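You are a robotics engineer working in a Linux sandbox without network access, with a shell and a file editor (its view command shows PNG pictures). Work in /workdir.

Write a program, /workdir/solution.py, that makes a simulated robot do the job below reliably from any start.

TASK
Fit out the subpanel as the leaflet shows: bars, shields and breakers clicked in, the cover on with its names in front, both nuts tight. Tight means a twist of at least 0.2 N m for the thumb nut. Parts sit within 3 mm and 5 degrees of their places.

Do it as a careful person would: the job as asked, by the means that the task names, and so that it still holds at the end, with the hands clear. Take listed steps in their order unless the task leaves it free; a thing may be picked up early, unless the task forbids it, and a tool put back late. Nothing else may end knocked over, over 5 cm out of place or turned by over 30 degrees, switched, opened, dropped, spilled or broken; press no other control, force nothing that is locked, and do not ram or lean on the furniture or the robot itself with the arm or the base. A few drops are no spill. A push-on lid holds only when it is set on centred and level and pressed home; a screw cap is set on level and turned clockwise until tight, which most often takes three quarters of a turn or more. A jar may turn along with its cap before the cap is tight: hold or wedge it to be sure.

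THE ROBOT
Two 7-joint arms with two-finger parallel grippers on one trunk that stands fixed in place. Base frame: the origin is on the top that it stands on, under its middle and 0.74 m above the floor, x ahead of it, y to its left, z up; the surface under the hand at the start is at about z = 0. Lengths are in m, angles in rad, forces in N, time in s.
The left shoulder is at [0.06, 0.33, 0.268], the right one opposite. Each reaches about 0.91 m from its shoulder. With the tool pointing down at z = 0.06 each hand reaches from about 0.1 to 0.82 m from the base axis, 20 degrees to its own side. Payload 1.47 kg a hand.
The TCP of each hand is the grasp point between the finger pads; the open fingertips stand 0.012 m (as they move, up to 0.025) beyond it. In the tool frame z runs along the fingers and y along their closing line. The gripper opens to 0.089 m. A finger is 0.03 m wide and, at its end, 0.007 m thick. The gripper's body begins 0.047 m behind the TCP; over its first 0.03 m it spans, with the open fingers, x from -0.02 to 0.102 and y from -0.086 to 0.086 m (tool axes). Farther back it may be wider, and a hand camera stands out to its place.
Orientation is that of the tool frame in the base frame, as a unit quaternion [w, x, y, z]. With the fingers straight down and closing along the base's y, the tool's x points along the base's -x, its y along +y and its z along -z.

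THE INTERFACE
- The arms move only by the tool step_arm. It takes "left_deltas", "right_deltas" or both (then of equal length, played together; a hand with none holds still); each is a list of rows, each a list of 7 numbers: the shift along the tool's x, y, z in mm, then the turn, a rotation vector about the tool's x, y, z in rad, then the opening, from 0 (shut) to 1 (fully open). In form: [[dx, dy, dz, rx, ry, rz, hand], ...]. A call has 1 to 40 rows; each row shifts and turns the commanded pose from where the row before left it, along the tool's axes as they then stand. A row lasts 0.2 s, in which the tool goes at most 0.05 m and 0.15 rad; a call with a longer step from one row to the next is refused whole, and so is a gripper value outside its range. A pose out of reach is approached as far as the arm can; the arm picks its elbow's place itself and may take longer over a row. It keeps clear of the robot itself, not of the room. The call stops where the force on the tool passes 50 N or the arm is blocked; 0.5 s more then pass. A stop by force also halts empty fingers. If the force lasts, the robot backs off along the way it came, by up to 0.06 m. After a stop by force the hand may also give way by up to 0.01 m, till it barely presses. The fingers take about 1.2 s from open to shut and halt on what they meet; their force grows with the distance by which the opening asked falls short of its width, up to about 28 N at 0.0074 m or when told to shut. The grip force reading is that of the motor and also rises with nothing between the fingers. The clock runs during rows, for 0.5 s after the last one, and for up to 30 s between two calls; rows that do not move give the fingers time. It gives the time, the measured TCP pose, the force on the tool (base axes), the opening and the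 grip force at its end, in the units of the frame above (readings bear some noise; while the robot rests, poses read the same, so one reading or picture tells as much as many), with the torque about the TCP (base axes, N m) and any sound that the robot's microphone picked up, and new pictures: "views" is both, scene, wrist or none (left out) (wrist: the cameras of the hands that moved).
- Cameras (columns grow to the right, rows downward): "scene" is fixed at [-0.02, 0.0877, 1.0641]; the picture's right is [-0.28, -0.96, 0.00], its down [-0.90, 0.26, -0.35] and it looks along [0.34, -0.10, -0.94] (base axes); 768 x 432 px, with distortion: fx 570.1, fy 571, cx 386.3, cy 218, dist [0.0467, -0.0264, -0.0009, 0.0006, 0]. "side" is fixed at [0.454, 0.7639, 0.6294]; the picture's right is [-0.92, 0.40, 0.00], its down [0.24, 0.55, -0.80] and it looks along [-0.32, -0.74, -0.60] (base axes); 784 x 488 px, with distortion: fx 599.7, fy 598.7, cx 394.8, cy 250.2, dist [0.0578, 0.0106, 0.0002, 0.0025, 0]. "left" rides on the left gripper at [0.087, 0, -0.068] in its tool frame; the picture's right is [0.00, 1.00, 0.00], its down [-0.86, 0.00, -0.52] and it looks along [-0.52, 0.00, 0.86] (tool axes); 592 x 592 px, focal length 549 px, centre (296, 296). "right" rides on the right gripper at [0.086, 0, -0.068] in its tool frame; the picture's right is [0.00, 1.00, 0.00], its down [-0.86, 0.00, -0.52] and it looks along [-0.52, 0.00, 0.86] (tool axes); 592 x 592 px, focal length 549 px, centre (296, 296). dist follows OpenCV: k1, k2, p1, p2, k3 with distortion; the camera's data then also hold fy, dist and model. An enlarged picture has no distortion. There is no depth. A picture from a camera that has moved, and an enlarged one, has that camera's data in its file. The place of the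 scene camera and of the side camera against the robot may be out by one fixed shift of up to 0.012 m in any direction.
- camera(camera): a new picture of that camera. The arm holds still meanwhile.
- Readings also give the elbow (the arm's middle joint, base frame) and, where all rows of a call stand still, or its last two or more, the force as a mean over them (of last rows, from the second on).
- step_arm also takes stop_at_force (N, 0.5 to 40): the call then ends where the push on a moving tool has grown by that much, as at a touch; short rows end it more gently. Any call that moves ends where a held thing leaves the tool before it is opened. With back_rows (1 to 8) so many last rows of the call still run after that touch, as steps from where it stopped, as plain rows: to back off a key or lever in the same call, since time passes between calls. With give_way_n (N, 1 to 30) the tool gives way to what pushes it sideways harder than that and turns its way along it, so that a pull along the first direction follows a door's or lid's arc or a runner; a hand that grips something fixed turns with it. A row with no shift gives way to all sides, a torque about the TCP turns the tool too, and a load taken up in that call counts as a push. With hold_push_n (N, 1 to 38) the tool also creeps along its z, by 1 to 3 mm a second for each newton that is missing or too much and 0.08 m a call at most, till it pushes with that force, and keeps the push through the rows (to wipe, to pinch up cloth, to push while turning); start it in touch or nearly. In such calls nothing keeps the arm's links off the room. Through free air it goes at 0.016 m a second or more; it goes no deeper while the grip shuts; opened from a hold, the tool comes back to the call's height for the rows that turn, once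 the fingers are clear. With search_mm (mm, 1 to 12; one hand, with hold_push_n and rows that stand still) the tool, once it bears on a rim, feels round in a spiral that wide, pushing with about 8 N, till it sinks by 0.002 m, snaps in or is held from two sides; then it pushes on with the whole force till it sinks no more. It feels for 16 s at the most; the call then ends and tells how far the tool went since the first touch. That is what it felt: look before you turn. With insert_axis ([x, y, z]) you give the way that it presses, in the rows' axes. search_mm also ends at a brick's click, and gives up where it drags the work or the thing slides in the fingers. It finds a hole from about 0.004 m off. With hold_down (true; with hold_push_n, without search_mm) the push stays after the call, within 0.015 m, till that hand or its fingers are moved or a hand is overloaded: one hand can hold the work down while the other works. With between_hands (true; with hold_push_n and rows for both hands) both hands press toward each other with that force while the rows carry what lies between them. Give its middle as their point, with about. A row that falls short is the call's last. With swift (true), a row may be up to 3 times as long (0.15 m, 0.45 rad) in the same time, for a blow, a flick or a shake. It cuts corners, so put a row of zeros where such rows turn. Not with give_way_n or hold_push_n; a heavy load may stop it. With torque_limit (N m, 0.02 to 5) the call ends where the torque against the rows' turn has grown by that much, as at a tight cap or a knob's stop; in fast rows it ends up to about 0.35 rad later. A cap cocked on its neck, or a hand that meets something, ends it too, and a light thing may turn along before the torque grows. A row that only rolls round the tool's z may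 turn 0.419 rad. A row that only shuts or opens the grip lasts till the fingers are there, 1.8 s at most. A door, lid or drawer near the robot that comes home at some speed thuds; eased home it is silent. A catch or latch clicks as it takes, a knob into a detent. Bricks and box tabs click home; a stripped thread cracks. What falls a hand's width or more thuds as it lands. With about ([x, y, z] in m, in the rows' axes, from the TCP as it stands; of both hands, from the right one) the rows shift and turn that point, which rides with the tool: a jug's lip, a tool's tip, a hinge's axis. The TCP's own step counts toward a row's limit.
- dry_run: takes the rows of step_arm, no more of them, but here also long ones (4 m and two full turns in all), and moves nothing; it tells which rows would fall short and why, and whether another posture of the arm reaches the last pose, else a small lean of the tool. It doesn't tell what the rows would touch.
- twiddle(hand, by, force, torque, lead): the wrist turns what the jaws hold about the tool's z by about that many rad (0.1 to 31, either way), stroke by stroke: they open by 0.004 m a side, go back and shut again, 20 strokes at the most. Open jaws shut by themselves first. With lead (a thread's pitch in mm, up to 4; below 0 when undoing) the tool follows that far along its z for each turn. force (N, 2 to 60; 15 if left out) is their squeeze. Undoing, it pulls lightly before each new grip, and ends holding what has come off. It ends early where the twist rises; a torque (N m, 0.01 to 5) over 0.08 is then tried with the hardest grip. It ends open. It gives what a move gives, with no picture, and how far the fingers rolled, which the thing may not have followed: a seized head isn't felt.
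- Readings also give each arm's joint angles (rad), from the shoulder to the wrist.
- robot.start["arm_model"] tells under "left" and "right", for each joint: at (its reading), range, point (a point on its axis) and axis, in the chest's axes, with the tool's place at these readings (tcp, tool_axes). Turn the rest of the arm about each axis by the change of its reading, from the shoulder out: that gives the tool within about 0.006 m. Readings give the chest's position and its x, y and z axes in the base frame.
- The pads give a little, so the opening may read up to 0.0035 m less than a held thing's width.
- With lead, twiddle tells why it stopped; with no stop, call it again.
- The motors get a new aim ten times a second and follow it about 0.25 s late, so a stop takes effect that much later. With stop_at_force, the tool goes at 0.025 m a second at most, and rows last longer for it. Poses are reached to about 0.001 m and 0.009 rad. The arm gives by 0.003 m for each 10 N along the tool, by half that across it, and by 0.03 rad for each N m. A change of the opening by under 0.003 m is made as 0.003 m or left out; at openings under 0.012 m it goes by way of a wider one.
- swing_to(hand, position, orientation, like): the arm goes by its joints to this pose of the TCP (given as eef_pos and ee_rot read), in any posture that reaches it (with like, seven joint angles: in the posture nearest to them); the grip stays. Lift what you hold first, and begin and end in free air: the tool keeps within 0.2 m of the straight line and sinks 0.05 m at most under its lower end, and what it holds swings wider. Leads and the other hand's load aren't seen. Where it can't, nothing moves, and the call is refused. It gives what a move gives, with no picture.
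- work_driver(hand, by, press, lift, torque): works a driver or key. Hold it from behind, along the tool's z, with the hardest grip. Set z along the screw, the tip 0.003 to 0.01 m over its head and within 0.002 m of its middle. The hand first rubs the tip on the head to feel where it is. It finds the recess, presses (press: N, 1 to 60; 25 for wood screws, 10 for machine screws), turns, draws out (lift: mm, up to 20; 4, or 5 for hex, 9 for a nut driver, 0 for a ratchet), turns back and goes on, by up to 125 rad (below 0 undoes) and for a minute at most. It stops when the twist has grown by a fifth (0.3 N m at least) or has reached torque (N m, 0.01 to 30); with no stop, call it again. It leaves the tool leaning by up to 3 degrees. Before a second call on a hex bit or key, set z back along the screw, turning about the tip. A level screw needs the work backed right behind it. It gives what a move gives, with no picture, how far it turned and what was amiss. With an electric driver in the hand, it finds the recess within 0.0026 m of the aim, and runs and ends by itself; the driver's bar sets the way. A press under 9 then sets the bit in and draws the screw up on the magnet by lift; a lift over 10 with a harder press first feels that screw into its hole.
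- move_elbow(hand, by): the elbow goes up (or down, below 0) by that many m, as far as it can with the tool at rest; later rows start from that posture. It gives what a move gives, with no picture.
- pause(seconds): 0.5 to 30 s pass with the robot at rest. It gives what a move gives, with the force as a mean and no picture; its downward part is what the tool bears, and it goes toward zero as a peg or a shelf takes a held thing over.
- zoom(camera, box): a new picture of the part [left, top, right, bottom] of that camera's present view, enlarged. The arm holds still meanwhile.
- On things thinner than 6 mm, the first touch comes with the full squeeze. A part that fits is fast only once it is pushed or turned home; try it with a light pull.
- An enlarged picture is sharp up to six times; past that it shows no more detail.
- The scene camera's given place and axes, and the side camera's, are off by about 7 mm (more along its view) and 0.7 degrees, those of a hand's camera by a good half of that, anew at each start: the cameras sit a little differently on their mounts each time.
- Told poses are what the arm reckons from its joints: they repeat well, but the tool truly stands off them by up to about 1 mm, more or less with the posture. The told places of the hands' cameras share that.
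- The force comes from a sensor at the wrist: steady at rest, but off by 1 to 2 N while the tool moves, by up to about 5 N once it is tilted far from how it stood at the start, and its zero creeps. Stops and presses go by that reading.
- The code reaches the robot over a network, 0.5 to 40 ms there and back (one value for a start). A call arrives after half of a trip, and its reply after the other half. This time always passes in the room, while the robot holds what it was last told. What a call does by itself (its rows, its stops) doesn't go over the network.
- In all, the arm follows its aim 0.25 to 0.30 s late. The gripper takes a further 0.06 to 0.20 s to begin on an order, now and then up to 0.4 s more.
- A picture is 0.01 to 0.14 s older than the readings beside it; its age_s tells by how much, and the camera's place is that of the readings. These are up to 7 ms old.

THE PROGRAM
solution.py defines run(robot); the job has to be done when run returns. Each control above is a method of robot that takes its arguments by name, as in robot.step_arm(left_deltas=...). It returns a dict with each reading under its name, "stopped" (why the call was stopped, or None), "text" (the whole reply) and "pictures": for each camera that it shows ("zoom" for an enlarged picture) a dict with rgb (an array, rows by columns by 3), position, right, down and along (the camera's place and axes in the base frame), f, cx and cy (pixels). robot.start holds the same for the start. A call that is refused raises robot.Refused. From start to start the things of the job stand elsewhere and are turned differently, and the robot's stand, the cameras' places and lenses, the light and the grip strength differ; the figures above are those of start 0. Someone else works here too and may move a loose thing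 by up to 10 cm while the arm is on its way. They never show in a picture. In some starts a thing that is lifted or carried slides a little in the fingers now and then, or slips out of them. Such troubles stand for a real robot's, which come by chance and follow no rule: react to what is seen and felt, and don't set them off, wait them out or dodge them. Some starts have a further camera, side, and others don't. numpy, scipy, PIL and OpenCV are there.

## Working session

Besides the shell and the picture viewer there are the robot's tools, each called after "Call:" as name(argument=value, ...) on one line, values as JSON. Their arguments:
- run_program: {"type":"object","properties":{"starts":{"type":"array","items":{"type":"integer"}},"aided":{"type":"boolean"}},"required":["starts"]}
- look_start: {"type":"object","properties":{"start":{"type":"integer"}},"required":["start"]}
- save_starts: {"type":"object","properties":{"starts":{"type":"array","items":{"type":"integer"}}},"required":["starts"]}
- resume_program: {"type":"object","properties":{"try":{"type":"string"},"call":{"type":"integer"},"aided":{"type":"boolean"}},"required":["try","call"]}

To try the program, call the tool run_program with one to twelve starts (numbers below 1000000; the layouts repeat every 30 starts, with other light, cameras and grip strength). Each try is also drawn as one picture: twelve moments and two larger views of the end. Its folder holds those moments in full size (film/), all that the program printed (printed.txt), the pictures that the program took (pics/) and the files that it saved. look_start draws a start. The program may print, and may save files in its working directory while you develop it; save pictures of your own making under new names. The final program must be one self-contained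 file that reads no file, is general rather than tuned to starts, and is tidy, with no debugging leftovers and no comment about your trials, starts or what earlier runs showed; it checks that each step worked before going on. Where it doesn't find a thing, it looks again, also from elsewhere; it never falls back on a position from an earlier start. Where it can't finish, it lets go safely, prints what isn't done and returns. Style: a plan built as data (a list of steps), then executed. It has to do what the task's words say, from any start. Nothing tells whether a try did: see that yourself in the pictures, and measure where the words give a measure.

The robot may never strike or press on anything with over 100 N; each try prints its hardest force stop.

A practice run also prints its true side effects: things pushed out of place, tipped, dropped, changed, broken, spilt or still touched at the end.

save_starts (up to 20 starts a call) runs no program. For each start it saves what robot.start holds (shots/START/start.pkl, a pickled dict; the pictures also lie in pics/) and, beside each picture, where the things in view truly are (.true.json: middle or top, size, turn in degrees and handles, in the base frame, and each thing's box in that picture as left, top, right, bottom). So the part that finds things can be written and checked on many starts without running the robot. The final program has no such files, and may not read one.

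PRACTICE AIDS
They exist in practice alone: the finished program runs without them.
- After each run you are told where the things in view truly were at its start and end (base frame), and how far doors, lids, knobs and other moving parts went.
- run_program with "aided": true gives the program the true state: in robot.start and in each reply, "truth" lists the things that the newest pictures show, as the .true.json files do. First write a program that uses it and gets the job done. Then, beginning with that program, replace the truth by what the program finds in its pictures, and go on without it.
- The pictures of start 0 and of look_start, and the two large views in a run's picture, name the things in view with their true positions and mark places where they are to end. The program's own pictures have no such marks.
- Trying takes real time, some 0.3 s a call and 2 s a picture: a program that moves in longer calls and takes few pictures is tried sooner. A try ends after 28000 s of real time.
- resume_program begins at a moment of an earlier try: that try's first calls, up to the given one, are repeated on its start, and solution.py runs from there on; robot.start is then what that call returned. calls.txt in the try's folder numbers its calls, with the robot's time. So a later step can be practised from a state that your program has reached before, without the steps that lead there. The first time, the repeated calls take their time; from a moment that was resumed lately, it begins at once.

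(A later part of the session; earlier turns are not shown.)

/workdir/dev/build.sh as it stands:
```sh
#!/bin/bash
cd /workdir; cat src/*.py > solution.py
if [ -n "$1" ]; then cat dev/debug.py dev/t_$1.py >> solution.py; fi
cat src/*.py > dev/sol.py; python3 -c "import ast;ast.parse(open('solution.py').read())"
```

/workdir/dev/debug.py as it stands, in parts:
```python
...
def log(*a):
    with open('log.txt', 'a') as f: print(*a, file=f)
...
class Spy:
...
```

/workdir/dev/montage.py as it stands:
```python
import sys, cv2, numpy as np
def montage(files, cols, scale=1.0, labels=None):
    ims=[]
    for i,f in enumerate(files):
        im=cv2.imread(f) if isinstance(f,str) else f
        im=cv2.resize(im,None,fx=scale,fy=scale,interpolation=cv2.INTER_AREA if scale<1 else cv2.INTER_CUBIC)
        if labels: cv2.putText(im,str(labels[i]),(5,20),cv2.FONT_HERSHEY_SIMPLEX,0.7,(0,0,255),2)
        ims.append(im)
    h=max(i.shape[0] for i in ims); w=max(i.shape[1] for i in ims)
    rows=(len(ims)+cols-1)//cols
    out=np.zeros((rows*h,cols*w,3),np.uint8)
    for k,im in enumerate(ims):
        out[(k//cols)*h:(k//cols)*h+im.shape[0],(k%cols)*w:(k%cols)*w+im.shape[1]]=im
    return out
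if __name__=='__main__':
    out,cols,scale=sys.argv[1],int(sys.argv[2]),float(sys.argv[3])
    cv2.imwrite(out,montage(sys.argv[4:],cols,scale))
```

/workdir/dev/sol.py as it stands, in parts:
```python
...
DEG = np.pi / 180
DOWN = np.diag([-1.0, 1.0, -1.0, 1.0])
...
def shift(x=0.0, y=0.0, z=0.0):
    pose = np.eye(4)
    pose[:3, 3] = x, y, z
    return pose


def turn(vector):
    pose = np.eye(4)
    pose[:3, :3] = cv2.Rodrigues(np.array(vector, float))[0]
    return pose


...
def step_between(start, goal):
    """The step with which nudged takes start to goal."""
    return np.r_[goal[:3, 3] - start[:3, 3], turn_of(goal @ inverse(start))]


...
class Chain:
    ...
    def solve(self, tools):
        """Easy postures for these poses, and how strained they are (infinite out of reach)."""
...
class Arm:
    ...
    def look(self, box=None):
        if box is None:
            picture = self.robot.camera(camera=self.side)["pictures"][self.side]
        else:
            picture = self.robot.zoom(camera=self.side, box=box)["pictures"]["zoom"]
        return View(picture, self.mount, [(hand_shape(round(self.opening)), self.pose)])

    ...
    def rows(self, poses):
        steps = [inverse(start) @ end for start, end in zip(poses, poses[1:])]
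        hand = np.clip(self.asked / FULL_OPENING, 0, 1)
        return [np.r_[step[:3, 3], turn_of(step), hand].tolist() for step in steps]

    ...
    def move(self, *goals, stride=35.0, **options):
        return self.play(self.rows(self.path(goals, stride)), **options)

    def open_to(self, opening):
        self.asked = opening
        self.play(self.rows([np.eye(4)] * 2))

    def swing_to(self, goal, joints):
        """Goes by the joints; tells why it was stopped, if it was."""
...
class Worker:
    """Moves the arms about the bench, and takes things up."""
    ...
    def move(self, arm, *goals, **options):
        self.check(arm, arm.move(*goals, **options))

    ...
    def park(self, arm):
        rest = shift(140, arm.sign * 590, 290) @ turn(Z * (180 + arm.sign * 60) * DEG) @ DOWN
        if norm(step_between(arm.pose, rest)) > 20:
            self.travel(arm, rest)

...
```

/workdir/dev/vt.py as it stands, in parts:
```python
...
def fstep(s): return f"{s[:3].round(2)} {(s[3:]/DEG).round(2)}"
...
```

Call:
run_program(starts=[16], aided=true)

```text
start 16: the program ran to its end; ended at 402 s after 255 calls; force stops 0; side effects: none; picture: runs/008_start16/film.png
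truly, at the start (base frame, m): subpanel box middle [0.291, 0.069, 0.036], turned 12.0 degrees; panel cover middle [0.339, 0.369, 0.037], turned -87.0 degrees; neutral bar middle [0.197, 0.306, 0.02], turned -87.0 degrees; ground bar middle [0.191, 0.416, 0.02], turned -87.0 degrees; lug shield middle [0.189, -0.184, 0.019], turned -30.0 degrees; lug shield middle [0.188, -0.251, 0.019], turned 17.0 degrees; thirty amp breaker middle [0.398, -0.206, 0.039], turned -82.0 degrees; twenty amp breaker middle [0.295, -0.283, 0.039], turned -82.0 degrees; fifteen amp breaker middle [0.416, -0.329, 0.039], turned -82.0 degrees; fifteen amp breaker middle [0.278, -0.161, 0.039], turned -82.0 degrees; twenty amp breaker middle [0.389, -0.145, 0.039], turned -82.0 degrees; thirty amp breaker middle [0.286, -0.222, 0.039], turned -82.0 degrees; twenty amp breaker middle [0.407, -0.267, 0.039], turned -82.0 degrees; fifteen amp breaker middle [0.304, -0.345, 0.039], turned -82.0 degrees; thumb nut middle [0.214, -0.294, 0.017], turned -82.0 degrees; thumb nut middle [0.222, -0.353, 0.017], turned -82.0 degrees
truly, at the end (base frame, m): subpanel box middle [0.291, 0.069, 0.036], turned 12.0 degrees; panel cover middle [0.292, 0.069, 0.068], turned 12.0 degrees; neutral bar middle [0.197, 0.306, 0.02], turned -87.0 degrees; ground bar middle [0.191, 0.416, 0.02], turned -87.0 degrees; lug shield middle [0.245, 0.121, 0.033], turned -31.0 degrees; lug shield middle [0.188, -0.251, 0.019], turned 17.0 degrees; thirty amp breaker middle [0.328, 0.077, 0.044], turned 12.0 degrees; twenty amp breaker middle [0.229, 0.056, 0.044], turned 12.0 degrees; fifteen amp breaker middle [0.378, 0.088, 0.044], turned 12.0 degrees; fifteen amp breaker middle [0.254, 0.061, 0.044], turned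 12.0 degrees; twenty amp breaker middle [0.304, 0.072, 0.044], turned 12.0 degrees; thirty amp breaker middle [0.204, 0.051, 0.044], turned 12.0 degrees; twenty amp breaker middle [0.353, 0.083, 0.044], turned 12.0 degrees; fifteen amp breaker middle [0.279, 0.067, 0.044], turned 12.0 degrees; thumb nut middle [0.214, -0.294, 0.017], turned -82.0 degrees; thumb nut middle [0.222, -0.353, 0.017], turned -82.0 degrees
```

```bash
cd /workdir; grep -v "^{" runs/008_start16/log.txt | grep -v " camera " | sed 's/ q\[[^]]*\]//' | cut -c1-200 | sed -n 9,100p
```

```text
mount [-1.2  0.5  4.6] r[ 0.4 -0.   0. ] [290.6  69.9   0.1] r[ 0.   0.  12.2]
  #14 swing l t24.2 p[139.4 590.1 290.5] F[0.0, 0.1, 0.0] M[0.0, -0.01, -0.01] o88.8/0.0 {'hand': 'left'} 
  #15 swing r t28.0 p[303.3  24.4 214.4] F[0.2, 0.0, 0.1] M[0.0, 0.02, -0.01] o88.8/0.0 {'hand': 'right'} 
  #17 swing r t30.6 p[337.5  82.2 214.9] F[-0.1, 0.0, -0.1] M[0.0, -0.01, 0.0] o88.8/0.0 {'hand': 'right'} 
  #19 swing r t33.2 p[277.9 116.3 214.4] F[0.1, 0.0, 0.2] M[0.0, 0.01, 0.01] o88.8/0.1 {'hand': 'right'} 
  #21 swing r t35.7 p[244.2  57.1 214.5] F[0.2, 0.2, 0.1] M[-0.04, 0.03, 0.01] o88.8/0.1 {'hand': 'right'} 
mount [ 3.4 -1.7 -7.8] r[-0.3 -0.3 -0.3] [291.8  69.4  -0.1] r[-0.  0. 12.]
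  #23 swing r t39.9 p[ 139.6 -589.2  290. ] F[0.1, -0.1, 0.0] M[0.0, 0.02, 0.0] o88.8/0.1 {'hand': 'right'} 
== neutral bar [(np.float64(0.91), 'r'), (np.float64(0.91), 'r'), (np.float64(1.17), 'r'), (np.float64(1.49), 'r'), (np.float64(1.49), 'r'), (np.float64(1.17), 'r'), (np.float64(1.62), 'r'), (np.float
FAIL    ~~~~~~^^^^^^^^^^^^^^^
  File "solution.py", line 968, in take
    self.travel(arm, tool @ shift(z=-70))
    ~~~~~~~~~~~^^^^^^^^^^^^^^^^^^^^^^^^^^
  File "solution.py", line 955, in travel
    raise Trouble(f"the {arm.side} hand has no free way")
<run_path>.Trouble: the right hand has no free way

== ground bar [(np.float64(2.77), 'l'), (np.float64(2.15), 'l'), (np.float64(2.15), 'l'), (np.float64(2.77), 'l'), (np.float64(1.56), 'r'), (np.float64(1.68), 'r'), (np.float64(1.68), 'r'), (np.float6
FAIL    ~~~~~~^^^^^^^^^^^^^^^
  File "solution.py", line 968, in take
    self.travel(arm, tool @ shift(z=-70))
    ~~~~~~~~~~~^^^^^^^^^^^^^^^^^^^^^^^^^^
  File "solution.py", line 955, in travel
    raise Trouble(f"the {arm.side} hand has no free way")
<run_path>.Trouble: the right hand has no free way

== lug shield [(np.float64(0.92), 'l'), (np.float64(0.92), 'l')] 0.4
  #24 swing l t45.6 p[ 187.9 -183.6  108.7] F[0.0, 0.1, 0.0] M[-0.03, 0.0, 0.0] o88.8/0.1 {'hand': 'left'} 
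  #25 step_ l t46.3 p[ 189.2 -183.9  109. ] F[-0.3, 0.1, 0.2] M[-0.02, -0.04, 0.0] o88.8/0.1  
   fit lug shield [ 0.39 -0.44  2.16] [0.02 0.05 0.  ] 0.73 71
  #27 step_ l t47.9 p[ 189.2 -183.9  108.9] F[-0.3, 0.1, 0.2] M[-0.02, -0.05, 0.0] o29.2/0.1  
  #28 step_ l t48.9 p[ 189.4 -184.6   70.9] F[-0.1, 0.1, 0.2] M[-0.01, -0.02, 0.0] o29.2/0.1  
  #29 step_ l t51.4 p[ 189.2 -184.1   40.7] F[-0.1, 0.1, -0.1] M[-0.01, -0.02, 0.0] o29.2/0.1 {'stop_at_force': 8} 
  #30 step_ l t52.8 p[ 189.  -184.4   40.8] F[-0.1, 0.0, 0.5] M[-0.01, -0.02, 0.0] o22.1/27.8  
  #31 step_ l t54.3 p[ 189.5 -184.1  111.3] F[-0.1, 0.0, 0.0] M[-0.01, -0.02, -0.01] o22.1/27.8  
  #32 swing l t56.1 p[244.9 121.5 122.1] F[-0.1, -0.1, 0.1] M[0.02, -0.02, 0.0] o22.1/27.3 {'hand': 'left'} 
   fit lug shield [-0.42 -0.31 -0.66] [-0.69 -0.42  0.01] 0.65 58
   TRUE {'name': 'lug shield', 'centre': [0.245, 0.121, 0.1], 'size': [0.022, 0.022, 0.02], 'yaw': -33.0, 'tilt': 1, 'foot_top_z': [0.09, 0.11]} mine [244.7 121.  101.8]
   fit box [-1.27  0.49  0.34] [0.18 0.16 0.25] 0.84 1059
  #34 step_ l t58.8 p[243.8 120.1  87.9] F[0.1, 0.1, 0.0] M[-0.02, 0.0, 0.0] o22.1/28.1 {'stop_at_force': 8} 
   fit lug shield [ 0.12  0.02 -0.29] [-0.14  0.15  0.  ] 0.67 58
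   TRUE {'name': 'lug shield', 'centre': [0.244, 0.121, 0.066], 'size': [0.022, 0.022, 0.02], 'yaw': -33.0, 'tilt': 1, 'foot_top_z': [0.056, 0.076]} mine [243.6 120.3  67.3]
   fit box [ 0.19  0.04 -0.2 ] [ 0.04 -0.    0.02] 0.82 848
  #36 step_ l t60.6 p[244.4 121.4  68.4] F[-0.1, -0.1, -0.3] M[0.01, -0.02, 0.0] o22.1/27.8 {'stop_at_force': 8} 
  #37 step_ l t61.4 p[243.5 120.7  69.3] F[0.0, 0.2, 0.0] M[-0.04, 0.0, 0.01] o22.1/27.9  
  #38 step_ l t66.8 p[243.9 120.5  55.3] F[0.0, 0.0, 1.0] M[0.01, -0.02, 0.0] o22.1/27.8 {'stop_at_force': 5} {'stopped': "stopped in row 24 (left hand): the force on the tool changed by as much as wa
   touch [-0.04 -0.37  2.34] [-0.02  0.29 -0.1 ]
  #39 step_ l t68.5 p[244.3 120.1  55. ] F[-2.1, 2.0, 10.4] M[0.02, 0.0, 0.01] o22.1/28.3 {'hold_push_n': 10} 
   press 10 [ 0.36 -0.77  2.04] [-0.17  0.11 -0.1 ]
  #40 step_ l t70.3 p[244.4 119.9  54.8] F[-5.0, 5.1, 19.8] M[0.12, 0.08, 0.01] o22.1/27.7 {'hold_push_n': 20} 
   press 20 [ 0.46 -0.97  1.84] [-0.1  0.2 -0.1]
  #41 step_ l t72.0 p[244.9 118.5  47.3] F[-8.2, 2.7, 27.8] M[0.05, 0.14, 0.01] o22.1/27.7 {'hold_push_n': 30} 
   press 30 [ 0.96 -2.37 -5.66] [-0.24  0.02 -0.18]
  #42 step_ l t73.8 p[244.9 118.5  47.2] F[-10.9, 6.8, 38.1] M[0.03, 0.18, 0.03] o22.1/28.4 {'hold_push_n': 38} 
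   press 38 [ 0.96 -2.37 -5.76] [-0.42  0.17 -0.17]
  #43 step_ l t75.9 p[244.9 118.5  47.6] F[-0.1, 0.1, 0.0] M[-0.02, -0.02, 0.0] o28.8/0.1  
  #44 step_ l t77.2 p[243.8 119.8 104. ] F[-0.2, 0.0, -0.1] M[0.0, -0.04, 0.0] o28.8/0.1  
   fit box [-0.07 -0.01  0.29] [-0.06  0.05 -0.01] 0.84 908
   fit lug shield [ 0.6  -1.22  3.84] [-0.19 -0.05  0.  ] 0.71 71
   TRUE {'name': 'lug shield', 'centre': [0.245, 0.121, 0.033], 'size': [0.022, 0.022, 0.02], 'yaw': -31.0, 'tilt': 0, 'foot_top_z': [0.023, 0.043]} mine [243.8 121.   32.4]
== lug shield [(np.float64(0.93), 'l')] 0.2
  #46 swing_to REFUSED it found no way there; nothing moved
FAIL , line 953, in travel
    self.check(arm, arm.swing_to(end, last))
    ~~~~~~~~~~^^^^^^^^^^^^^^^^^^^^^^^^^^^^^^
  File "solution.py", line 926, in check
    raise Trouble(f"the {arm.side} arm was stopped: {stopped}")
<run_path>.Trouble: the left arm was stopped: it found no way there; nothing moved

== 30 A breaker [(np.float64(0.81), 'l'), (np.float64(0.28), 'l'), (np.float64(1.01), 'l'), (np.float64(0.57), 'l'), (np.float64(0.6), 'r'), (np.float64(0.39), 'r'), (np.float64(0.8), 'r'), (np.float6
  #47 swing l t80.2 p[ 286.4 -226.9  143.9] F[0.2, -0.1, 0.2] M[0.02, 0.03, 0.0] o28.8/0.0 {'hand': 'left'} 
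  #48 step_ l t81.8 p[ 286.9 -226.4  144.3] F[0.0, -0.1, 0.1] M[0.01, -0.01, 0.0] o88.3/0.1  
   fit 30 A breaker [ 0.17  1.13 -0.28] [-0.16  0.25  0.19] 0.7 460
  #50 step_ l t83.2 p[ 286.9 -226.4  144.3] F[-0.1, 0.0, 0.1] M[-0.01, -0.02, 0.0] o53.6/0.1  
  #51 step_ l t84.2 p[ 287.4 -225.2  103.8] F[0.2, 0.3, 0.3] M[-0.06, 0.02, 0.0] o53.6/0.0  
  #52 step_ l t86.7 p[ 287.1 -225.1   73.5] F[0.0, 0.1, 0.1] M[-0.02, -0.02, 0.01] o53.6/0.1 {'stop_at_force': 8} 
  #53 step_ l t88.6 p[ 287.1 -225.3   73.8] F[0.1, -0.2, 0.2] M[-0.02, 0.0, 0.02] o46.0/27.5  
  #54 step_ l t90.1 p[ 287.2 -225.   144. ] F[0.0, 0.0, -1.3] M[0.01, 0.0, 0.0] o46.0/27.7  
  #55 swing l t92.7 p[208.2  51.9 149.2] F[0.3, -0.4, -1.2] M[0.07, 0.03, -0.01] o46.0/27.3 {'hand': 'left'} 
   fit 30 A breaker [-0.46  0.24 -0.09] [ 0.3  -0.18  0.03] 0.63 346
   TRUE {'name': 'thirty amp breaker', 'centre': [0.204, 0.051, 0.114], 'size': [0.025, 0.076, 0.06], 'yaw': 12.0, 'tilt': 1, 'foot_top_z': [0.084, 0.145]} mine [203.   51.5 114. ]
   fit box [-0.09  0.19 -0.2 ] [-0.12  0.14 -0.03] 0.76 1148
  #57 step_ l t95.7 p[210.7  52.2 106.6] F[-0.1, -0.1, -1.0] M[0.02, -0.02, 0.0] o46.0/27.2 {'stop_at_force': 8} 
   fit 30 A breaker [ 0.4  -0.04  0.02] [-0.06 -0.03  0.06] 0.6 348
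   TRUE {'name': 'thirty amp breaker', 'centre': [0.207, 0.051, 0.072], 'size': [0.025, 0.076, 0.06], 'yaw': 12.0, 'tilt': 0, 'foot_top_z': [0.042, 0.102]} mine [205.9  51.1  71.5]
   fit box [ 0.16  0.06 -0.04] [-0.05 -0.08  0.  ] 0.73 871
  #59 step_ l t97.6 p[210.2  51.7  87.1] F[-0.1, -0.1, -1.0] M[0.03, -0.02, 0.0] o46.0/27.6 {'stop_at_force': 8} 
  #60 step_ l t98.3 p[209.1  53.   86.5] F[-0.2, -0.3, -1.1] M[0.04, -0.04, 0.0] o46.0/27.4  
  #61 step_ l t101.3 p[209.   52.1  80.1] F[-0.1, -0.1, 2.0] M[0.0, -0.04, -0.01] o46.0/27.1 {'stop_at_force': 5} 
   touch [-0.03 -0.25  0.87] [0.3  0.02 0.04]
  #62 step_ l t103.0 p[208.9  51.7  80. ] F[-0.7, 1.0, 7.1] M[0.04, -0.01, -0.01] o46.0/27.2 {'hold_push_n': 10} 
   press 10 [-0.13 -0.65  0.77] [0.19 0.01 0.04]
```

```bash
cd /workdir; L=runs/008_start16/log.txt; grep -c -i click $L; grep -i -o ".\{60\}click.\{60\}" $L | head -5; grep -n "stopped" $L | sed 's/.*stopped.: //' | sort | uniq -c | cut -c1-420 | head; grep -E "^==|touch|press|Trouble:|REFUSED" $L | cut -c1-80 | sed -n 14,200p; grep -A22 "^== cover" $L | grep -v " camera " | sed 's/ q\[[^]]*\]//' | cut -c1-190
```

```text
0
      1 "stopped in row 10 (left hand): the force on the tool changed by as much as was asked; the commanded pose now lies on the row's line, as far along as the tool got", 'stopped in row 10 (left hand)': "the force on the tool changed by as much as was asked; the commanded pose now lies on the row's line, as far along as the tool got"}
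      1 "stopped in row 12 (right hand): the force on the tool changed by as much as was asked; the commanded pose now lies on the row's line, as far along as the tool got", 'stopped in row 12 (right hand)': "the force on the tool changed by as much as was asked; the commanded pose now lies on the row's line, as far along as the tool got"}
      1 "stopped in row 13 (left hand): the force on the tool changed by as much as was asked; the commanded pose now lies on the row's line, as far along as the tool got", 'stopped in row 13 (left hand)': "the force on the tool changed by as much as was asked; the commanded pose now lies on the row's line, as far along as the tool got"}
      1 "stopped in row 13 (right hand): the force on the tool changed by as much as was asked; the commanded pose now lies on the row's line, as far along as the tool got", 'stopped in row 13 (right hand)': "the force on the tool changed by as much as was asked; the commanded pose now lies on the row's line, as far along as the tool got"}
      2 "stopped in row 14 (left hand): the force on the tool changed by as much as was asked; the commanded pose now lies on the row's line, as far along as the tool got", 'stopped in row 14 (left hand)': "the force on the tool changed by as much as was asked; the commanded pose now lies on the row's line, as far along as the tool got"}
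      1 "stopped in row 14 (right hand): the force on the tool changed by as much as was asked; the commanded pose now lies on the row's line, as far along as the tool got", 'stopped in row 14 (right hand)': "the force on the tool changed by as much as was asked; the commanded pose now lies on the row's line, as far along as the tool got"}
      1 "stopped in row 24 (left hand): the force on the tool changed by as much as was asked; the commanded pose now lies on the row's line, as far along as the tool got", 'stopped in row 24 (left hand)': "the force on the tool changed by as much as was asked; the commanded pose now lies on the row's line, as far along as the tool got"}
      1 104:    raise Trouble(f"the {arm.side} arm was stopped: {stopped}")
      1 105:<run_path>.Trouble: the left arm was stopped: it found no way there; nothing moved
      1 460:    raise Trouble(f"the {arm.side} arm was stopped: {stopped}")
== 30 A breaker [(np.float64(0.81), 'l'), (np.float64(0.28), 'l'), (np.float64(1
   touch [-0.03 -0.25  0.87] [0.3  0.02 0.04]
   press 10 [-0.13 -0.65  0.77] [0.19 0.01 0.04]
   press 20 [ 0.27 -0.85  0.57] [0.39 0.26 0.04]
   press 30 [-0.93 -0.35 -0.63] [0.39 0.26 0.04]
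   press 38 [-0.53 -0.45 -1.93] [0.53 0.05 0.04]
== 20 A breaker [(np.float64(1.88), 'l'), (np.float64(1.21), 'l'), (np.float64(i
   touch [-1.01 -0.91  1.09] [-0.02  0.02  0.09]
   press 10 [-0.61 -0.81  0.89] [-0.16  0.23  0.21]
   press 20 [-0.51 -1.11  0.69] [0.19 0.27 0.22]
   press 30 [-0.41 -0.11 -0.71] [0.17 0.38 0.22]
   press 38 [-0.31 -0.11 -0.91] [0.17 0.38 0.22]
== 15 A breaker [(np.float64(1.53), 'r'), (np.float64(1.27), 'r'), (np.float64(i
   touch [-0.64 -0.45  1.34] [0.42 0.31 0.17]
   press 10 [-0.14 -0.85  0.94] [0.27 0.64 0.29]
   press 20 [-0.24  0.45 -0.26] [0.15 0.63 0.17]
   press 30 [-0.14  0.35 -0.56] [ 0.3   0.41 -0.06]
   press 38 [ 0.16  0.15 -1.46] [ 0.04  0.62 -0.07]
== 15 A breaker [(np.float64(1.54), 'r'), (np.float64(1.27), 'r'), (np.float64(i
   touch [-0.59 -0.1   1.14] [-0.27 -0.14 -0.01]
   press 10 [-0.39  0.3   0.94] [-0.29  0.08  0.22]
   press 20 [-0.09  0.7   0.84] [-0.55  0.29  0.35]
   press 30 [-0.19  0.7  -0.56] [-0.5  -0.17  0.35]
   press 38 [ 0.01  0.7  -0.86] [-0.42  0.19  0.22]
== 20 A breaker [(np.float64(1.72), 'l'), (np.float64(1.19), 'l'), (np.float64(i
   touch [-0.37 -0.22  1.18] [0.18 0.23 0.16]
   press 10 [-0.07 -0.42  0.98] [0.03 0.56 0.16]
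   press 20 [ 0.03 -0.22  0.08] [0.03 0.56 0.16]
   press 30 [ 0.03 -0.32 -0.12] [0.27 0.47 0.16]
   press 38 [ 0.33 -0.42 -1.72] [0.26 0.58 0.05]
== 30 A breaker [(np.float64(1.74), 'l'), (np.float64(1.19), 'l'), (np.float64(i
   touch [-0.65  0.16  3.28] [0.31 0.11 0.02]
   press 10 [-0.15 -0.44  0.98] [-0.08  0.53  0.13]
   press 20 [ 0.15 -0.54  0.78] [0.02 0.65 0.13]
   press 30 [-0.05 -0.14 -0.42] [0.04 0.43 0.13]
   press 38 [ 0.05 -0.24 -0.92] [0.26 0.56 0.02]
== 20 A breaker [(np.float64(2.61), 'l'), (np.float64(2.03), 'l'), (np.float64(i
   touch [-0.91 -0.12  1.82] [-0.01  0.18 -0.19]
   press 10 [-0.51  0.28  1.02] [-0.14  0.28  0.28]
   press 20 [-0.11  0.58  0.92] [-0.38  0.37  0.28]
   press 30 [-0.31  0.48 -0.08] [-0.51  0.47  0.28]
   press 38 [-0.31  0.48 -0.08] [-0.51  0.47  0.28]
== 15 A breaker [(np.float64(1.58), 'r'), (np.float64(1.26), 'r'), (np.float64(i
   touch [-0.17  0.64  1.7 ] [-0.09  0.11 -0.02]
   press 10 [0.13 0.84 1.5 ] [-0.22  0.33  0.21]
   press 20 [0.03 0.74 0.4 ] [-0.57  0.29  0.32]
   press 30 [0.03 0.74 0.3 ] [-0.44  0.19  0.34]
   press 38 [ 0.63  0.94 -1.1 ] [-0.57  0.29  0.32]
== cover [(np.float64(1.48), 'l'), (np.float64(1.38), 'l'), (np.float64(0.92), '
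   touch [-0.43 -0.26  0.83] [-0.1  -0.38  0.05]
== thumb nut [(np.float64(1.0), 'l'), (np.float64(1.93), 'l')] 0.4
  #254 swing_to REFUSED it found no way there; nothing moved
<run_path>.Trouble: the left arm was stopped: it found no way there; nothing mov
== thumb nut [(np.float64(1.0), 'l'), (np.float64(1.93), 'l')] 0.4
  #255 swing_to REFUSED it found no way there; nothing moved
<run_path>.Trouble: the left arm was stopped: it found no way there; nothing mov
== cover [(np.float64(1.48), 'l'), (np.float64(1.38), 'l'), (np.float64(0.92), 'l'), (np.float64(0.75), 'l')] 0.1
  #234 step_ r t369.4 p[380.5  86.7 177.5] F[0.3, -0.1, 0.0] M[0.02, 0.06, 0.0] o53.1/0.1  
  #235 swing r t372.5 p[ 140.  -589.6  290.2] F[0.4, -0.1, 0.5] M[0.01, 0.06, 0.0] o53.1/0.2 {'hand': 'right'} 
  #236 swing l t374.9 p[399.2 371.1 126. ] F[-0.1, 0.4, -0.4] M[-0.1, -0.01, 0.0] o53.1/0.0 {'hand': 'left'} 
  #237 step_ l t376.2 p[398.9 372.2 125.7] F[0.0, 0.5, 0.0] M[-0.06, -0.02, 0.0] o88.8/0.0  
   fit cover [-1.34 -0.29  0.07] [-0.01  0.22  0.24] 0.92 451
  #239 step_ l t378.1 p[398.9 372.2 125.6] F[-0.1, 0.4, 0.0] M[-0.06, -0.02, 0.01] o14.7/0.0  
  #240 step_ l t379.0 p[397.7 371.7  85.5] F[-0.1, 0.1, -0.2] M[-0.03, -0.04, 0.01] o14.7/0.0  
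  #241 step_ l t381.6 p[397.9 372.2  56.1] F[-0.2, 0.3, 0.2] M[-0.05, -0.04, 0.0] o14.7/0.0 {'stop_at_force': 8} 
  #242 step_ l t382.9 p[397.8 372.2  56. ] F[-1.0, 0.9, 0.8] M[0.24, -0.02, 0.06] o8.0/27.7  
  #243 step_ l t384.5 p[398.1 372.2 126. ] F[0.1, 0.2, -2.9] M[-0.03, -0.17, -0.01] o8.0/27.5  
  #244 swing l t388.2 p[279.1 128.7 132.1] F[0.1, 0.6, -3.2] M[0.07, 0.04, 0.0] o8.0/28.0 {'hand': 'left'} 
   fit cover [-0.14  0.5  -0.54] [ 0.31 -0.11  0.06] 0.88 136
   TRUE {'name': 'panel cover', 'centre': [0.292, 0.069, 0.112], 'size': [0.245, 0.175, 0.023], 'yaw': 12.0, 'tilt': 1, 'foot_top_z': [0.099, 0.125]} mine [291.   70.3 112.3]
   fit box [ 0.27  0.06 -0.36] [ 0.02 -0.02  0.03] 1.0 39
  #246 step_ l t389.6 p[279.1 127.8 125.9] F[-0.1, 0.5, -2.8] M[0.1, 0.01, 0.01] o8.0/27.7 {'stop_at_force': 8} 
   fit cover [ 0.08 -0.12  0.23] [0.28 0.15 0.02] 0.88 135
   TRUE {'name': 'panel cover', 'centre': [0.292, 0.069, 0.106], 'size': [0.245, 0.175, 0.023], 'yaw': 12.0, 'tilt': 1, 'foot_top_z': [0.093, 0.119]} mine [291.6  69.2 106.6]
   fit box [-0.01 -0.   -0.01] [-0.   -0.   -0.04] 1.0 35
  #248 step_ l t391.4 p[280.  128.  107.9] F[-0.3, 0.4, -2.9] M[0.11, -0.03, 0.0] o8.0/27.9 {'stop_at_force': 8} 
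```

```bash
cd /workdir; L=runs/008_start16/log.txt; grep "hold_push" $L | sed 's/ q\[[^]]*\]//' | cut -c1-220 | sed -n 1,16p; grep -E "#4[45] |#24 " $L | cut -c1-200; ls runs/008_start16 runs/008_start16/pics | head -30
```

```text
  #39 step_ l t68.5 p[244.3 120.1  55. ] F[-2.1, 2.0, 10.4] M[0.02, 0.0, 0.01] o22.1/28.3 {'hold_push_n': 10} 
  #40 step_ l t70.3 p[244.4 119.9  54.8] F[-5.0, 5.1, 19.8] M[0.12, 0.08, 0.01] o22.1/27.7 {'hold_push_n': 20} 
  #41 step_ l t72.0 p[244.9 118.5  47.3] F[-8.2, 2.7, 27.8] M[0.05, 0.14, 0.01] o22.1/27.7 {'hold_push_n': 30} 
  #42 step_ l t73.8 p[244.9 118.5  47.2] F[-10.9, 6.8, 38.1] M[0.03, 0.18, 0.03] o22.1/28.4 {'hold_push_n': 38} 
  #62 step_ l t103.0 p[208.9  51.7  80. ] F[-0.7, 1.0, 7.1] M[0.04, -0.01, -0.01] o46.0/27.2 {'hold_push_n': 10} 
  #63 step_ l t104.8 p[209.3  51.5  79.8] F[-2.6, 5.8, 19.5] M[0.26, 0.15, -0.02] o46.0/27.5 {'hold_push_n': 20} 
  #64 step_ l t106.5 p[208.1  52.   78.6] F[-8.8, 10.0, 29.3] M[0.31, 0.23, 0.03] o46.0/27.5 {'hold_push_n': 30} {'heard': 'snap'}
  #65 step_ l t108.3 p[208.5  51.9  77.3] F[-11.6, 11.8, 37.0] M[0.54, 0.15, 0.06] o46.0/28.1 {'hold_push_n': 38} 
  #85 step_ l t138.4 p[232.3  56.5  79.3] F[-2.3, 3.2, 8.4] M[0.15, 0.07, 0.07] o46.0/26.9 {'hold_push_n': 10} 
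  #86 step_ l t140.2 p[232.4  56.2  79.1] F[-4.6, 7.0, 18.6] M[0.35, 0.23, 0.07] o46.0/27.5 {'hold_push_n': 20} 
  #87 step_ l t141.9 p[232.5  57.2  77.7] F[-8.3, 12.8, 30.2] M[0.45, 0.28, 0.05] o46.0/27.3 {'hold_push_n': 30} {'heard': 'snap'}
  #88 step_ l t143.7 p[232.6  57.2  77.5] F[-9.8, 16.4, 38.1] M[0.47, 0.34, 0.03] o46.0/27.4 {'hold_push_n': 38} 
  #108 step_ l t173.6 p[256.6  60.9  80.4] F[-4.8, 1.2, 9.5] M[0.08, 0.3, 0.13] o46.0/27.1 {'hold_push_n': 10} 
  #109 step_ l t175.3 p[256.5  62.2  79.2] F[-7.5, 7.0, 18.6] M[-0.03, 0.28, 0.04] o46.0/27.9 {'hold_push_n': 20} {'heard': 'snap'}
  #110 step_ l t177.1 p[256.6  62.1  78.9] F[-11.1, 9.4, 28.8] M[0.33, 0.24, 0.21] o46.0/27.4 {'hold_push_n': 30} 
  #111 step_ l t178.8 p[256.9  61.9  78. ] F[-12.4, 13.7, 36.9] M[0.19, 0.41, 0.12] o46.0/28.0 {'hold_push_n': 38} 
  #24 swing l t45.6 p[ 187.9 -183.6  108.7] F[0.0, 0.1, 0.0] M[-0.03, 0.0, 0.0] o88.8/0.1 q[ 1.29  0.34  0.04  1.97 -0.02  0.83  0.03] {'hand': 'left'} 
  #44 step_ l t77.2 p[243.8 119.8 104. ] F[-0.2, 0.0, -0.1] M[0.0, -0.04, 0.0] o28.8/0.1 q[ 0.82 -0.44  0.04  2.85  0.01  0.76 -0.51]  
  #45 camera {'camera': 'left'} 
runs/008_start16:
calls.txt
film
film.png
log.txt
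obs.pkl
pics
printed.txt
solution.py

runs/008_start16/pics:
000_left.json
000_left.png
000_right.json
000_right.png
000_scene.json
000_scene.png
000_side.json
000_side.png
006_scene.json
006_scene.png
008_left.json
008_left.png
011_left.json
011_left.png
013_left.json
013_left.png
016_left.json
016_left.png
020_right.json
```

```bash
cd /workdir; cat > dev/t_probe.py <<'E'
def dry(arm,poses):
    r=arm.robot._r.dry_run(**{arm.side+'_deltas':arm.rows([arm.pose]+poses)})
    return r['text']
def go(arm,T):
    (q,),(s,)=arm.chain.solve([T]); r=arm.swing_to(T,q); return r
def run(robot):
    robot=Spy(robot); w=Worker(robot); L,R=w.arms
    for arm in w.arms:
        p = arm.pose; p[0, 3] = min(p[0, 3], 380); p[2, 3] = max(p[2, 3], 300); arm.move(p)
    w.park(R); w.park(L)
    for h in (-135,-90,-45,0,45,90,135):
        T=shift(300,-300,130)@turn(Z*(180-75+h)*DEG)@DOWN
        if go(L,T): continue
        for o in (88,25):
            L.open_to(o)
            log('FAR',h,o,dry(L,[shift(-10*i,0,-90)@T for i in range(20)])[:330].replace('\n',' '))
    w.park(L)
    for lean in (15,30,45):
      for h in (-135,-90,0,90):
        T=shift(300,-330,150)@turn(Y*lean*DEG)@turn(Z*(180+h)*DEG)@DOWN
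        if go(R,T): continue
        for o in (88,25):
            R.open_to(o)
            log('NEAR',lean,h,o,dry(R,[shift(-10*i,0,-110)@T for i in range(20)])[:330].replace('\n',' '))
    P=shift(300,0,220)
    G=P@turn(X*-45*DEG)@turn(Z*-90*DEG)@DOWN; K=P@turn(X*45*DEG)@turn(Z*np.pi)@DOWN
    log(G,K)
    go(L,G@shift(z=-14)); L.open_to(70); go(R,K@shift(z=-200)); R.open_to(20)
    log('HAND',dry(R,[K@shift(z=-200+10*i) for i in range(1,21)]))
    log(R.move(K@shift(z=-35),stride=10,stop_at_force=5)); log(fstep(step_between(K@shift(z=-35),R.pose)))
    robot.camera(camera='side'); R.look(); L.look()
E
dev/build.sh probe
```

```text
(no output)
```

Call:
run_program(starts=[16], aided=true)

```text
start 16: the program ran to its end; ended at 138 s after 109 calls; force stops 0; side effects: none; picture: runs/009_start16/film.png
truly, at the start (base frame, m): subpanel box middle [0.291, 0.069, 0.036], turned 12.0 degrees; panel cover middle [0.339, 0.369, 0.037], turned -87.0 degrees; neutral bar middle [0.197, 0.306, 0.02], turned -87.0 degrees; ground bar middle [0.191, 0.416, 0.02], turned -87.0 degrees; lug shield middle [0.189, -0.184, 0.019], turned -30.0 degrees; lug shield middle [0.188, -0.251, 0.019], turned 17.0 degrees; thirty amp breaker middle [0.398, -0.206, 0.039], turned -82.0 degrees; twenty amp breaker middle [0.295, -0.283, 0.039], turned -82.0 degrees; fifteen amp breaker middle [0.416, -0.329, 0.039], turned -82.0 degrees; fifteen amp breaker middle [0.278, -0.161, 0.039], turned -82.0 degrees; twenty amp breaker middle [0.389, -0.145, 0.039], turned -82.0 degrees; thirty amp breaker middle [0.286, -0.222, 0.039], turned -82.0 degrees; twenty amp breaker middle [0.407, -0.267, 0.039], turned -82.0 degrees; fifteen amp breaker middle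 [0.304, -0.345, 0.039], turned -82.0 degrees; thumb nut middle [0.214, -0.294, 0.017], turned -82.0 degrees; thumb nut middle [0.222, -0.353, 0.017], turned -82.0 degrees
truly, at the end (base frame, m): subpanel box middle [0.291, 0.069, 0.036], turned 12.0 degrees; panel cover middle [0.339, 0.369, 0.037], turned -87.0 degrees; neutral bar middle [0.197, 0.306, 0.02], turned -87.0 degrees; ground bar middle [0.191, 0.416, 0.02], turned -87.0 degrees; lug shield middle [0.189, -0.184, 0.019], turned -30.0 degrees; lug shield middle [0.188, -0.251, 0.019], turned 17.0 degrees; thirty amp breaker middle [0.398, -0.206, 0.039], turned -82.0 degrees; twenty amp breaker middle [0.295, -0.283, 0.039], turned -82.0 degrees; fifteen amp breaker middle [0.416, -0.329, 0.039], turned -82.0 degrees; fifteen amp breaker middle [0.278, -0.161, 0.039], turned -82.0 degrees; twenty amp breaker middle [0.389, -0.145, 0.039], turned -82.0 degrees; thirty amp breaker middle [0.286, -0.222, 0.039], turned -82.0 degrees; twenty amp breaker middle [0.407, -0.267, 0.039], turned -82.0 degrees; fifteen amp breaker middle [0.304, -0.345, 0.039], turned -82.0 degrees; thumb nut middle [0.214, -0.294, 0.017], turned -82.0 degrees; thumb nut middle [0.222, -0.353, 0.017], turned -82.0 degrees
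```

```bash
cd /workdir; L=runs/009_start16/log.txt; grep -m2 FAR $L; grep -m1 NEAR $L;  grep -E "^(FAR|NEAR)|REFUS" $L | cut -c1-130; tail -22 $L | cut -c1-400
```

```text
FAR -135 88 left hand would fall short: row 8, 9, 10, 11, 12, 13, 14, 15, 16, 17, 18, 19, 20 (row 8: the arm would meet the other arm; short by 0.01 m and 0.0 rad; no clear posture reaches the last pose from here)
FAR -135 25 left hand would fall short: row 8, 9, 10, 11, 12, 13, 14, 15, 16, 17, 18, 19, 20 (row 8: the arm would meet the other arm; short by 0.01 m and 0.0 rad; no clear posture reaches the last pose from here)
NEAR 15 -135 88 right hand would fall short: row 12, 13, 14, 15, 16, 17, 18, 19, 20 (row 12: joint 4 at its end (1 is at the shoulder); short by 0.008 m and 0.0 rad; no clear posture reaches the last pose from here)
FAR -135 88 left hand would fall short: row 8, 9, 10, 11, 12, 13, 14, 15, 16, 17, 18, 19, 20 (row 8: the arm would meet the other 
FAR -135 25 left hand would fall short: row 8, 9, 10, 11, 12, 13, 14, 15, 16, 17, 18, 19, 20 (row 8: the arm would meet the other 
FAR -90 88 left hand would fall short: row 8, 9, 10, 11, 12, 13, 14, 15, 16, 17, 18, 19, 20 (row 8: the arm would meet the other a
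FAR -90 25 left hand would fall short: row 8, 9, 10, 11, 12, 13, 14, 15, 16, 17, 18, 19, 20 (row 8: the arm would meet the other a
FAR -45 88 left hand would fall short: row 8, 9, 10, 11, 12, 13, 14, 15, 16, 17, 18, 19, 20 (row 8: the arm would meet the other a
FAR -45 25 left hand would fall short: row 8, 9, 10, 11, 12, 13, 14, 15, 16, 17, 18, 19, 20 (row 8: the arm would meet the other a
FAR 0 88 left hand would fall short: row 8, 9, 10, 11, 12, 13, 14, 15, 16, 17, 18, 19, 20 (row 8: the arm would meet the other arm
FAR 0 25 left hand would fall short: row 8, 9, 10, 11, 12, 13, 14, 15, 16, 17, 18, 19, 20 (row 8: the arm would meet the other arm
FAR 45 88 left hand would fall short: row 8, 9, 10, 11, 12, 13, 14, 15, 16, 17, 18, 19, 20 (row 8: the arm would meet the other ar
FAR 45 25 left hand would fall short: row 8, 9, 10, 11, 12, 13, 14, 15, 16, 17, 18, 19, 20 (row 8: the arm would meet the other ar
FAR 90 88 left hand would fall short: row 8, 9, 10, 11, 12, 13, 14, 15, 16, 17, 18, 19, 20 (row 8: the arm would meet the other ar
FAR 90 25 left hand would fall short: row 8, 9, 10, 11, 12, 13, 14, 15, 16, 17, 18, 19, 20 (row 8: the arm would meet the other ar
FAR 135 88 left hand would fall short: row 8, 9, 10, 11, 12, 13, 14, 15, 16, 17, 18, 19, 20 (row 8: the arm would meet the other a
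FAR 135 25 left hand would fall short: row 8, 9, 10, 11, 12, 13, 14, 15, 16, 17, 18, 19, 20 (row 8: the arm would meet the other a
NEAR 15 -135 88 right hand would fall short: row 12, 13, 14, 15, 16, 17, 18, 19, 20 (row 12: joint 4 at its end (1 is at the shoul
NEAR 15 -135 25 right hand would fall short: row 15, 16, 17, 18, 19, 20 (row 15: joint 4, 7 at its end (1 is at the shoulder); sho
NEAR 15 -90 88 right hand would fall short: row 12, 13, 14, 15, 16, 17, 18, 19, 20 (row 12: the arm would meet the robot's body; s
NEAR 15 -90 25 right hand would fall short: row 12, 13, 14, 15, 16, 17, 18, 19, 20 (row 12: joint 4 at its end (1 is at the should
NEAR 15 0 88 right hand would fall short: row 15, 16, 17, 18, 19, 20 (row 15: the arm would meet the robot's body; short by 0.008 
NEAR 15 0 25 right hand would fall short: row 15, 16, 17, 18, 19, 20 (row 15: the arm would meet the robot's body; short by 0.008 
NEAR 15 90 88 right hand would fall short: row 12, 13, 14, 15, 16, 17, 18, 19, 20 (row 12: the arm would meet the robot's body; sh
NEAR 15 90 25 right hand would fall short: row 12, 13, 14, 15, 16, 17, 18, 19, 20 (row 12: joint 4 at its end (1 is at the shoulde
NEAR 30 -135 88 right hand would fall short: row 13, 14, 15, 16, 17, 18, 19, 20 (row 13: the arm would meet the robot's body; shor
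NEAR 30 -135 25 right hand would fall short: row 14, 15, 16, 17, 18, 19, 20 (row 14: the arm would meet the robot's body; short by
NEAR 30 -90 88 right hand would fall short: row 12, 13, 14, 15, 16, 17, 18, 19, 20 (row 12: the arm would meet the robot's body; s
NEAR 30 -90 25 right hand would fall short: row 14, 15, 16, 17, 18, 19, 20 (row 14: the arm would meet the robot's body; short by 
NEAR 30 0 88 right hand would fall short: row 17, 18, 19, 20 (row 17: the arm would meet the robot's body; short by 0.008 m and 0.
NEAR 30 0 25 right hand would fall short: row 15, 16, 17, 18, 19, 20 (row 15: the arm would meet the robot's body; short by 0.005 
NEAR 30 90 88 right hand would fall short: row 12, 13, 14, 15, 16, 17, 18, 19, 20 (row 12: the arm would meet the robot's body; sh
NEAR 30 90 25 right hand would fall short: row 14, 15, 16, 17, 18, 19, 20 (row 14: the arm would meet the robot's body; short by 0
NEAR 45 -135 88 right hand would fall short: row 14, 15, 16, 17, 18, 19, 20 (row 14: the arm would meet the robot's body; short by
NEAR 45 -135 25 right hand would fall short: row 14, 15, 16, 17, 18, 19, 20 (row 14: the arm would meet the robot's body; short by
NEAR 45 -90 88 right hand would fall short: row 13, 14, 15, 16, 17, 18, 19, 20 (row 13: the arm would meet the robot's body; short
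NEAR 45 -90 25 right hand would fall short: row 14, 15, 16, 17, 18, 19, 20 (row 14: the arm would meet the robot's body; short by 
NEAR 45 0 88 right hand would fall short: row 17, 18, 19, 20 (row 17: the arm would meet the robot's body; short by 0.009 m and 0.
NEAR 45 0 25 right hand would fall short: row 15, 16, 17, 18, 19, 20 (row 15: the arm would meet the robot's body; short by 0.012 
NEAR 45 90 88 right hand would fall short: row 13, 14, 15, 16, 17, 18, 19, 20 (row 13: the arm would meet the robot's body; short 
NEAR 45 90 25 right hand would fall short: row 14, 15, 16, 17, 18, 19, 20 (row 14: the arm would meet the robot's body; short by 0
  #61 step_ r t120.4 p[ 299.8 -330.   149.5] F[0.8, -0.4, 0.8] M[0.0, -0.02, 0.02] o88.3/0.2 q[-0.12  0.03  0.12  2.31 -0.    1.59 -1.57]  
NEAR 45 90 88 right hand would fall short: row 13, 14, 15, 16, 17, 18, 19, 20 (row 13: the arm would meet the robot's body; short by 0.01 m and 0.0 rad; no clear posture reaches the last pose from here)
  #62 step_ r t122.4 p[ 299.7 -330.   149.4] F[1.0, -0.5, 0.8] M[0.01, 0.0, 0.01] o25.3/0.0 q[-0.12  0.03  0.12  2.31 -0.    1.59 -1.57]  
NEAR 45 90 25 right hand would fall short: row 14, 15, 16, 17, 18, 19, 20 (row 14: the arm would meet the robot's body; short by 0.006 m and 0.0 rad; no clear posture reaches the last pose from here)
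[[ -0.     1.     0.   300.  ]
 [  0.71   0.    -0.71   0.  ]
 [ -0.71  -0.    -0.71 220.  ]
 [  0.     0.     0.     1.  ]] [[  1.    -0.     0.   300.  ]
 [ -0.    -0.71   0.71   0.  ]
 [ -0.    -0.71  -0.71 220.  ]
 [  0.     0.     0.     1.  ]]
  #63 swing l t125.6 p[299.4   9.6 229.5] F[0.8, -1.5, 0.5] M[0.2, 0.11, -0.09] o24.8/0.0 q[ 1.   -0.55 -0.24  2.75  0.92  0.53  1.61] {'hand': 'left'} 
  #64 step_ l t127.2 p[299.8   9.8 229.7] F[0.5, -1.7, 0.5] M[0.2, 0.08, -0.07] o69.7/0.0 q[ 1.   -0.55 -0.24  2.75  0.93  0.53  1.61]  
  #65 swing r t129.9 p[ 300.5 -141.8  361.7] F[0.0, -0.4, 0.0] M[0.01, 0.01, 0.03] o25.3/0.0 q[ 0.46 -0.88 -0.23  2.56  0.61  1.25  0.15] {'hand': 'right'} 
  #66 step_ r t130.8 p[ 300.1 -140.8  361.4] F[-0.2, -0.5, 0.2] M[0.0, 0.0, 0.02] o20.0/0.1 q[ 0.46 -0.89 -0.22  2.57  0.61  1.25  0.15]  
HAND every row is in reach
  #67 step_ r t138.0 p[300.  -24.8 244.2] F[-0.2, -0.5, 0.2] M[-0.02, -0.01, 0.01] o20.0/0.0 q[ 0.68 -0.59  0.    2.73  1.    0.71 -0.02] {'stop_at_force': 5} 
None
[ 0.   -0.05 -0.55] [-0.08 -0.11 -0.04]
  #68 camera {'camera': 'side'} 
  #69 camera {'camera': 'right'} 
  #70 camera {'camera': 'left'} 
```

```bash
cd /workdir; ls runs/008_start16/pics/*.png | sed -n 12,22p; cd runs/008_start16/pics; F=($(ls *.png)); python3 /workdir/dev/montage.py /workdir/view/m.png 3 0.85 ${F[13]} ${F[14]} ${F[15]} ${F[16]} ${F[27]} ${F[51]}
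```

```text
runs/008_start16/pics/025_right.png
runs/008_start16/pics/027_right.png
runs/008_start16/pics/033_left.png
runs/008_start16/pics/041_left.png
runs/008_start16/pics/044_left.png
runs/008_start16/pics/057_left.png
runs/008_start16/pics/061_left.png
runs/008_start16/pics/070_left.png
runs/008_start16/pics/073_left.png
runs/008_start16/pics/085_left.png
runs/008_start16/pics/089_left.png
```

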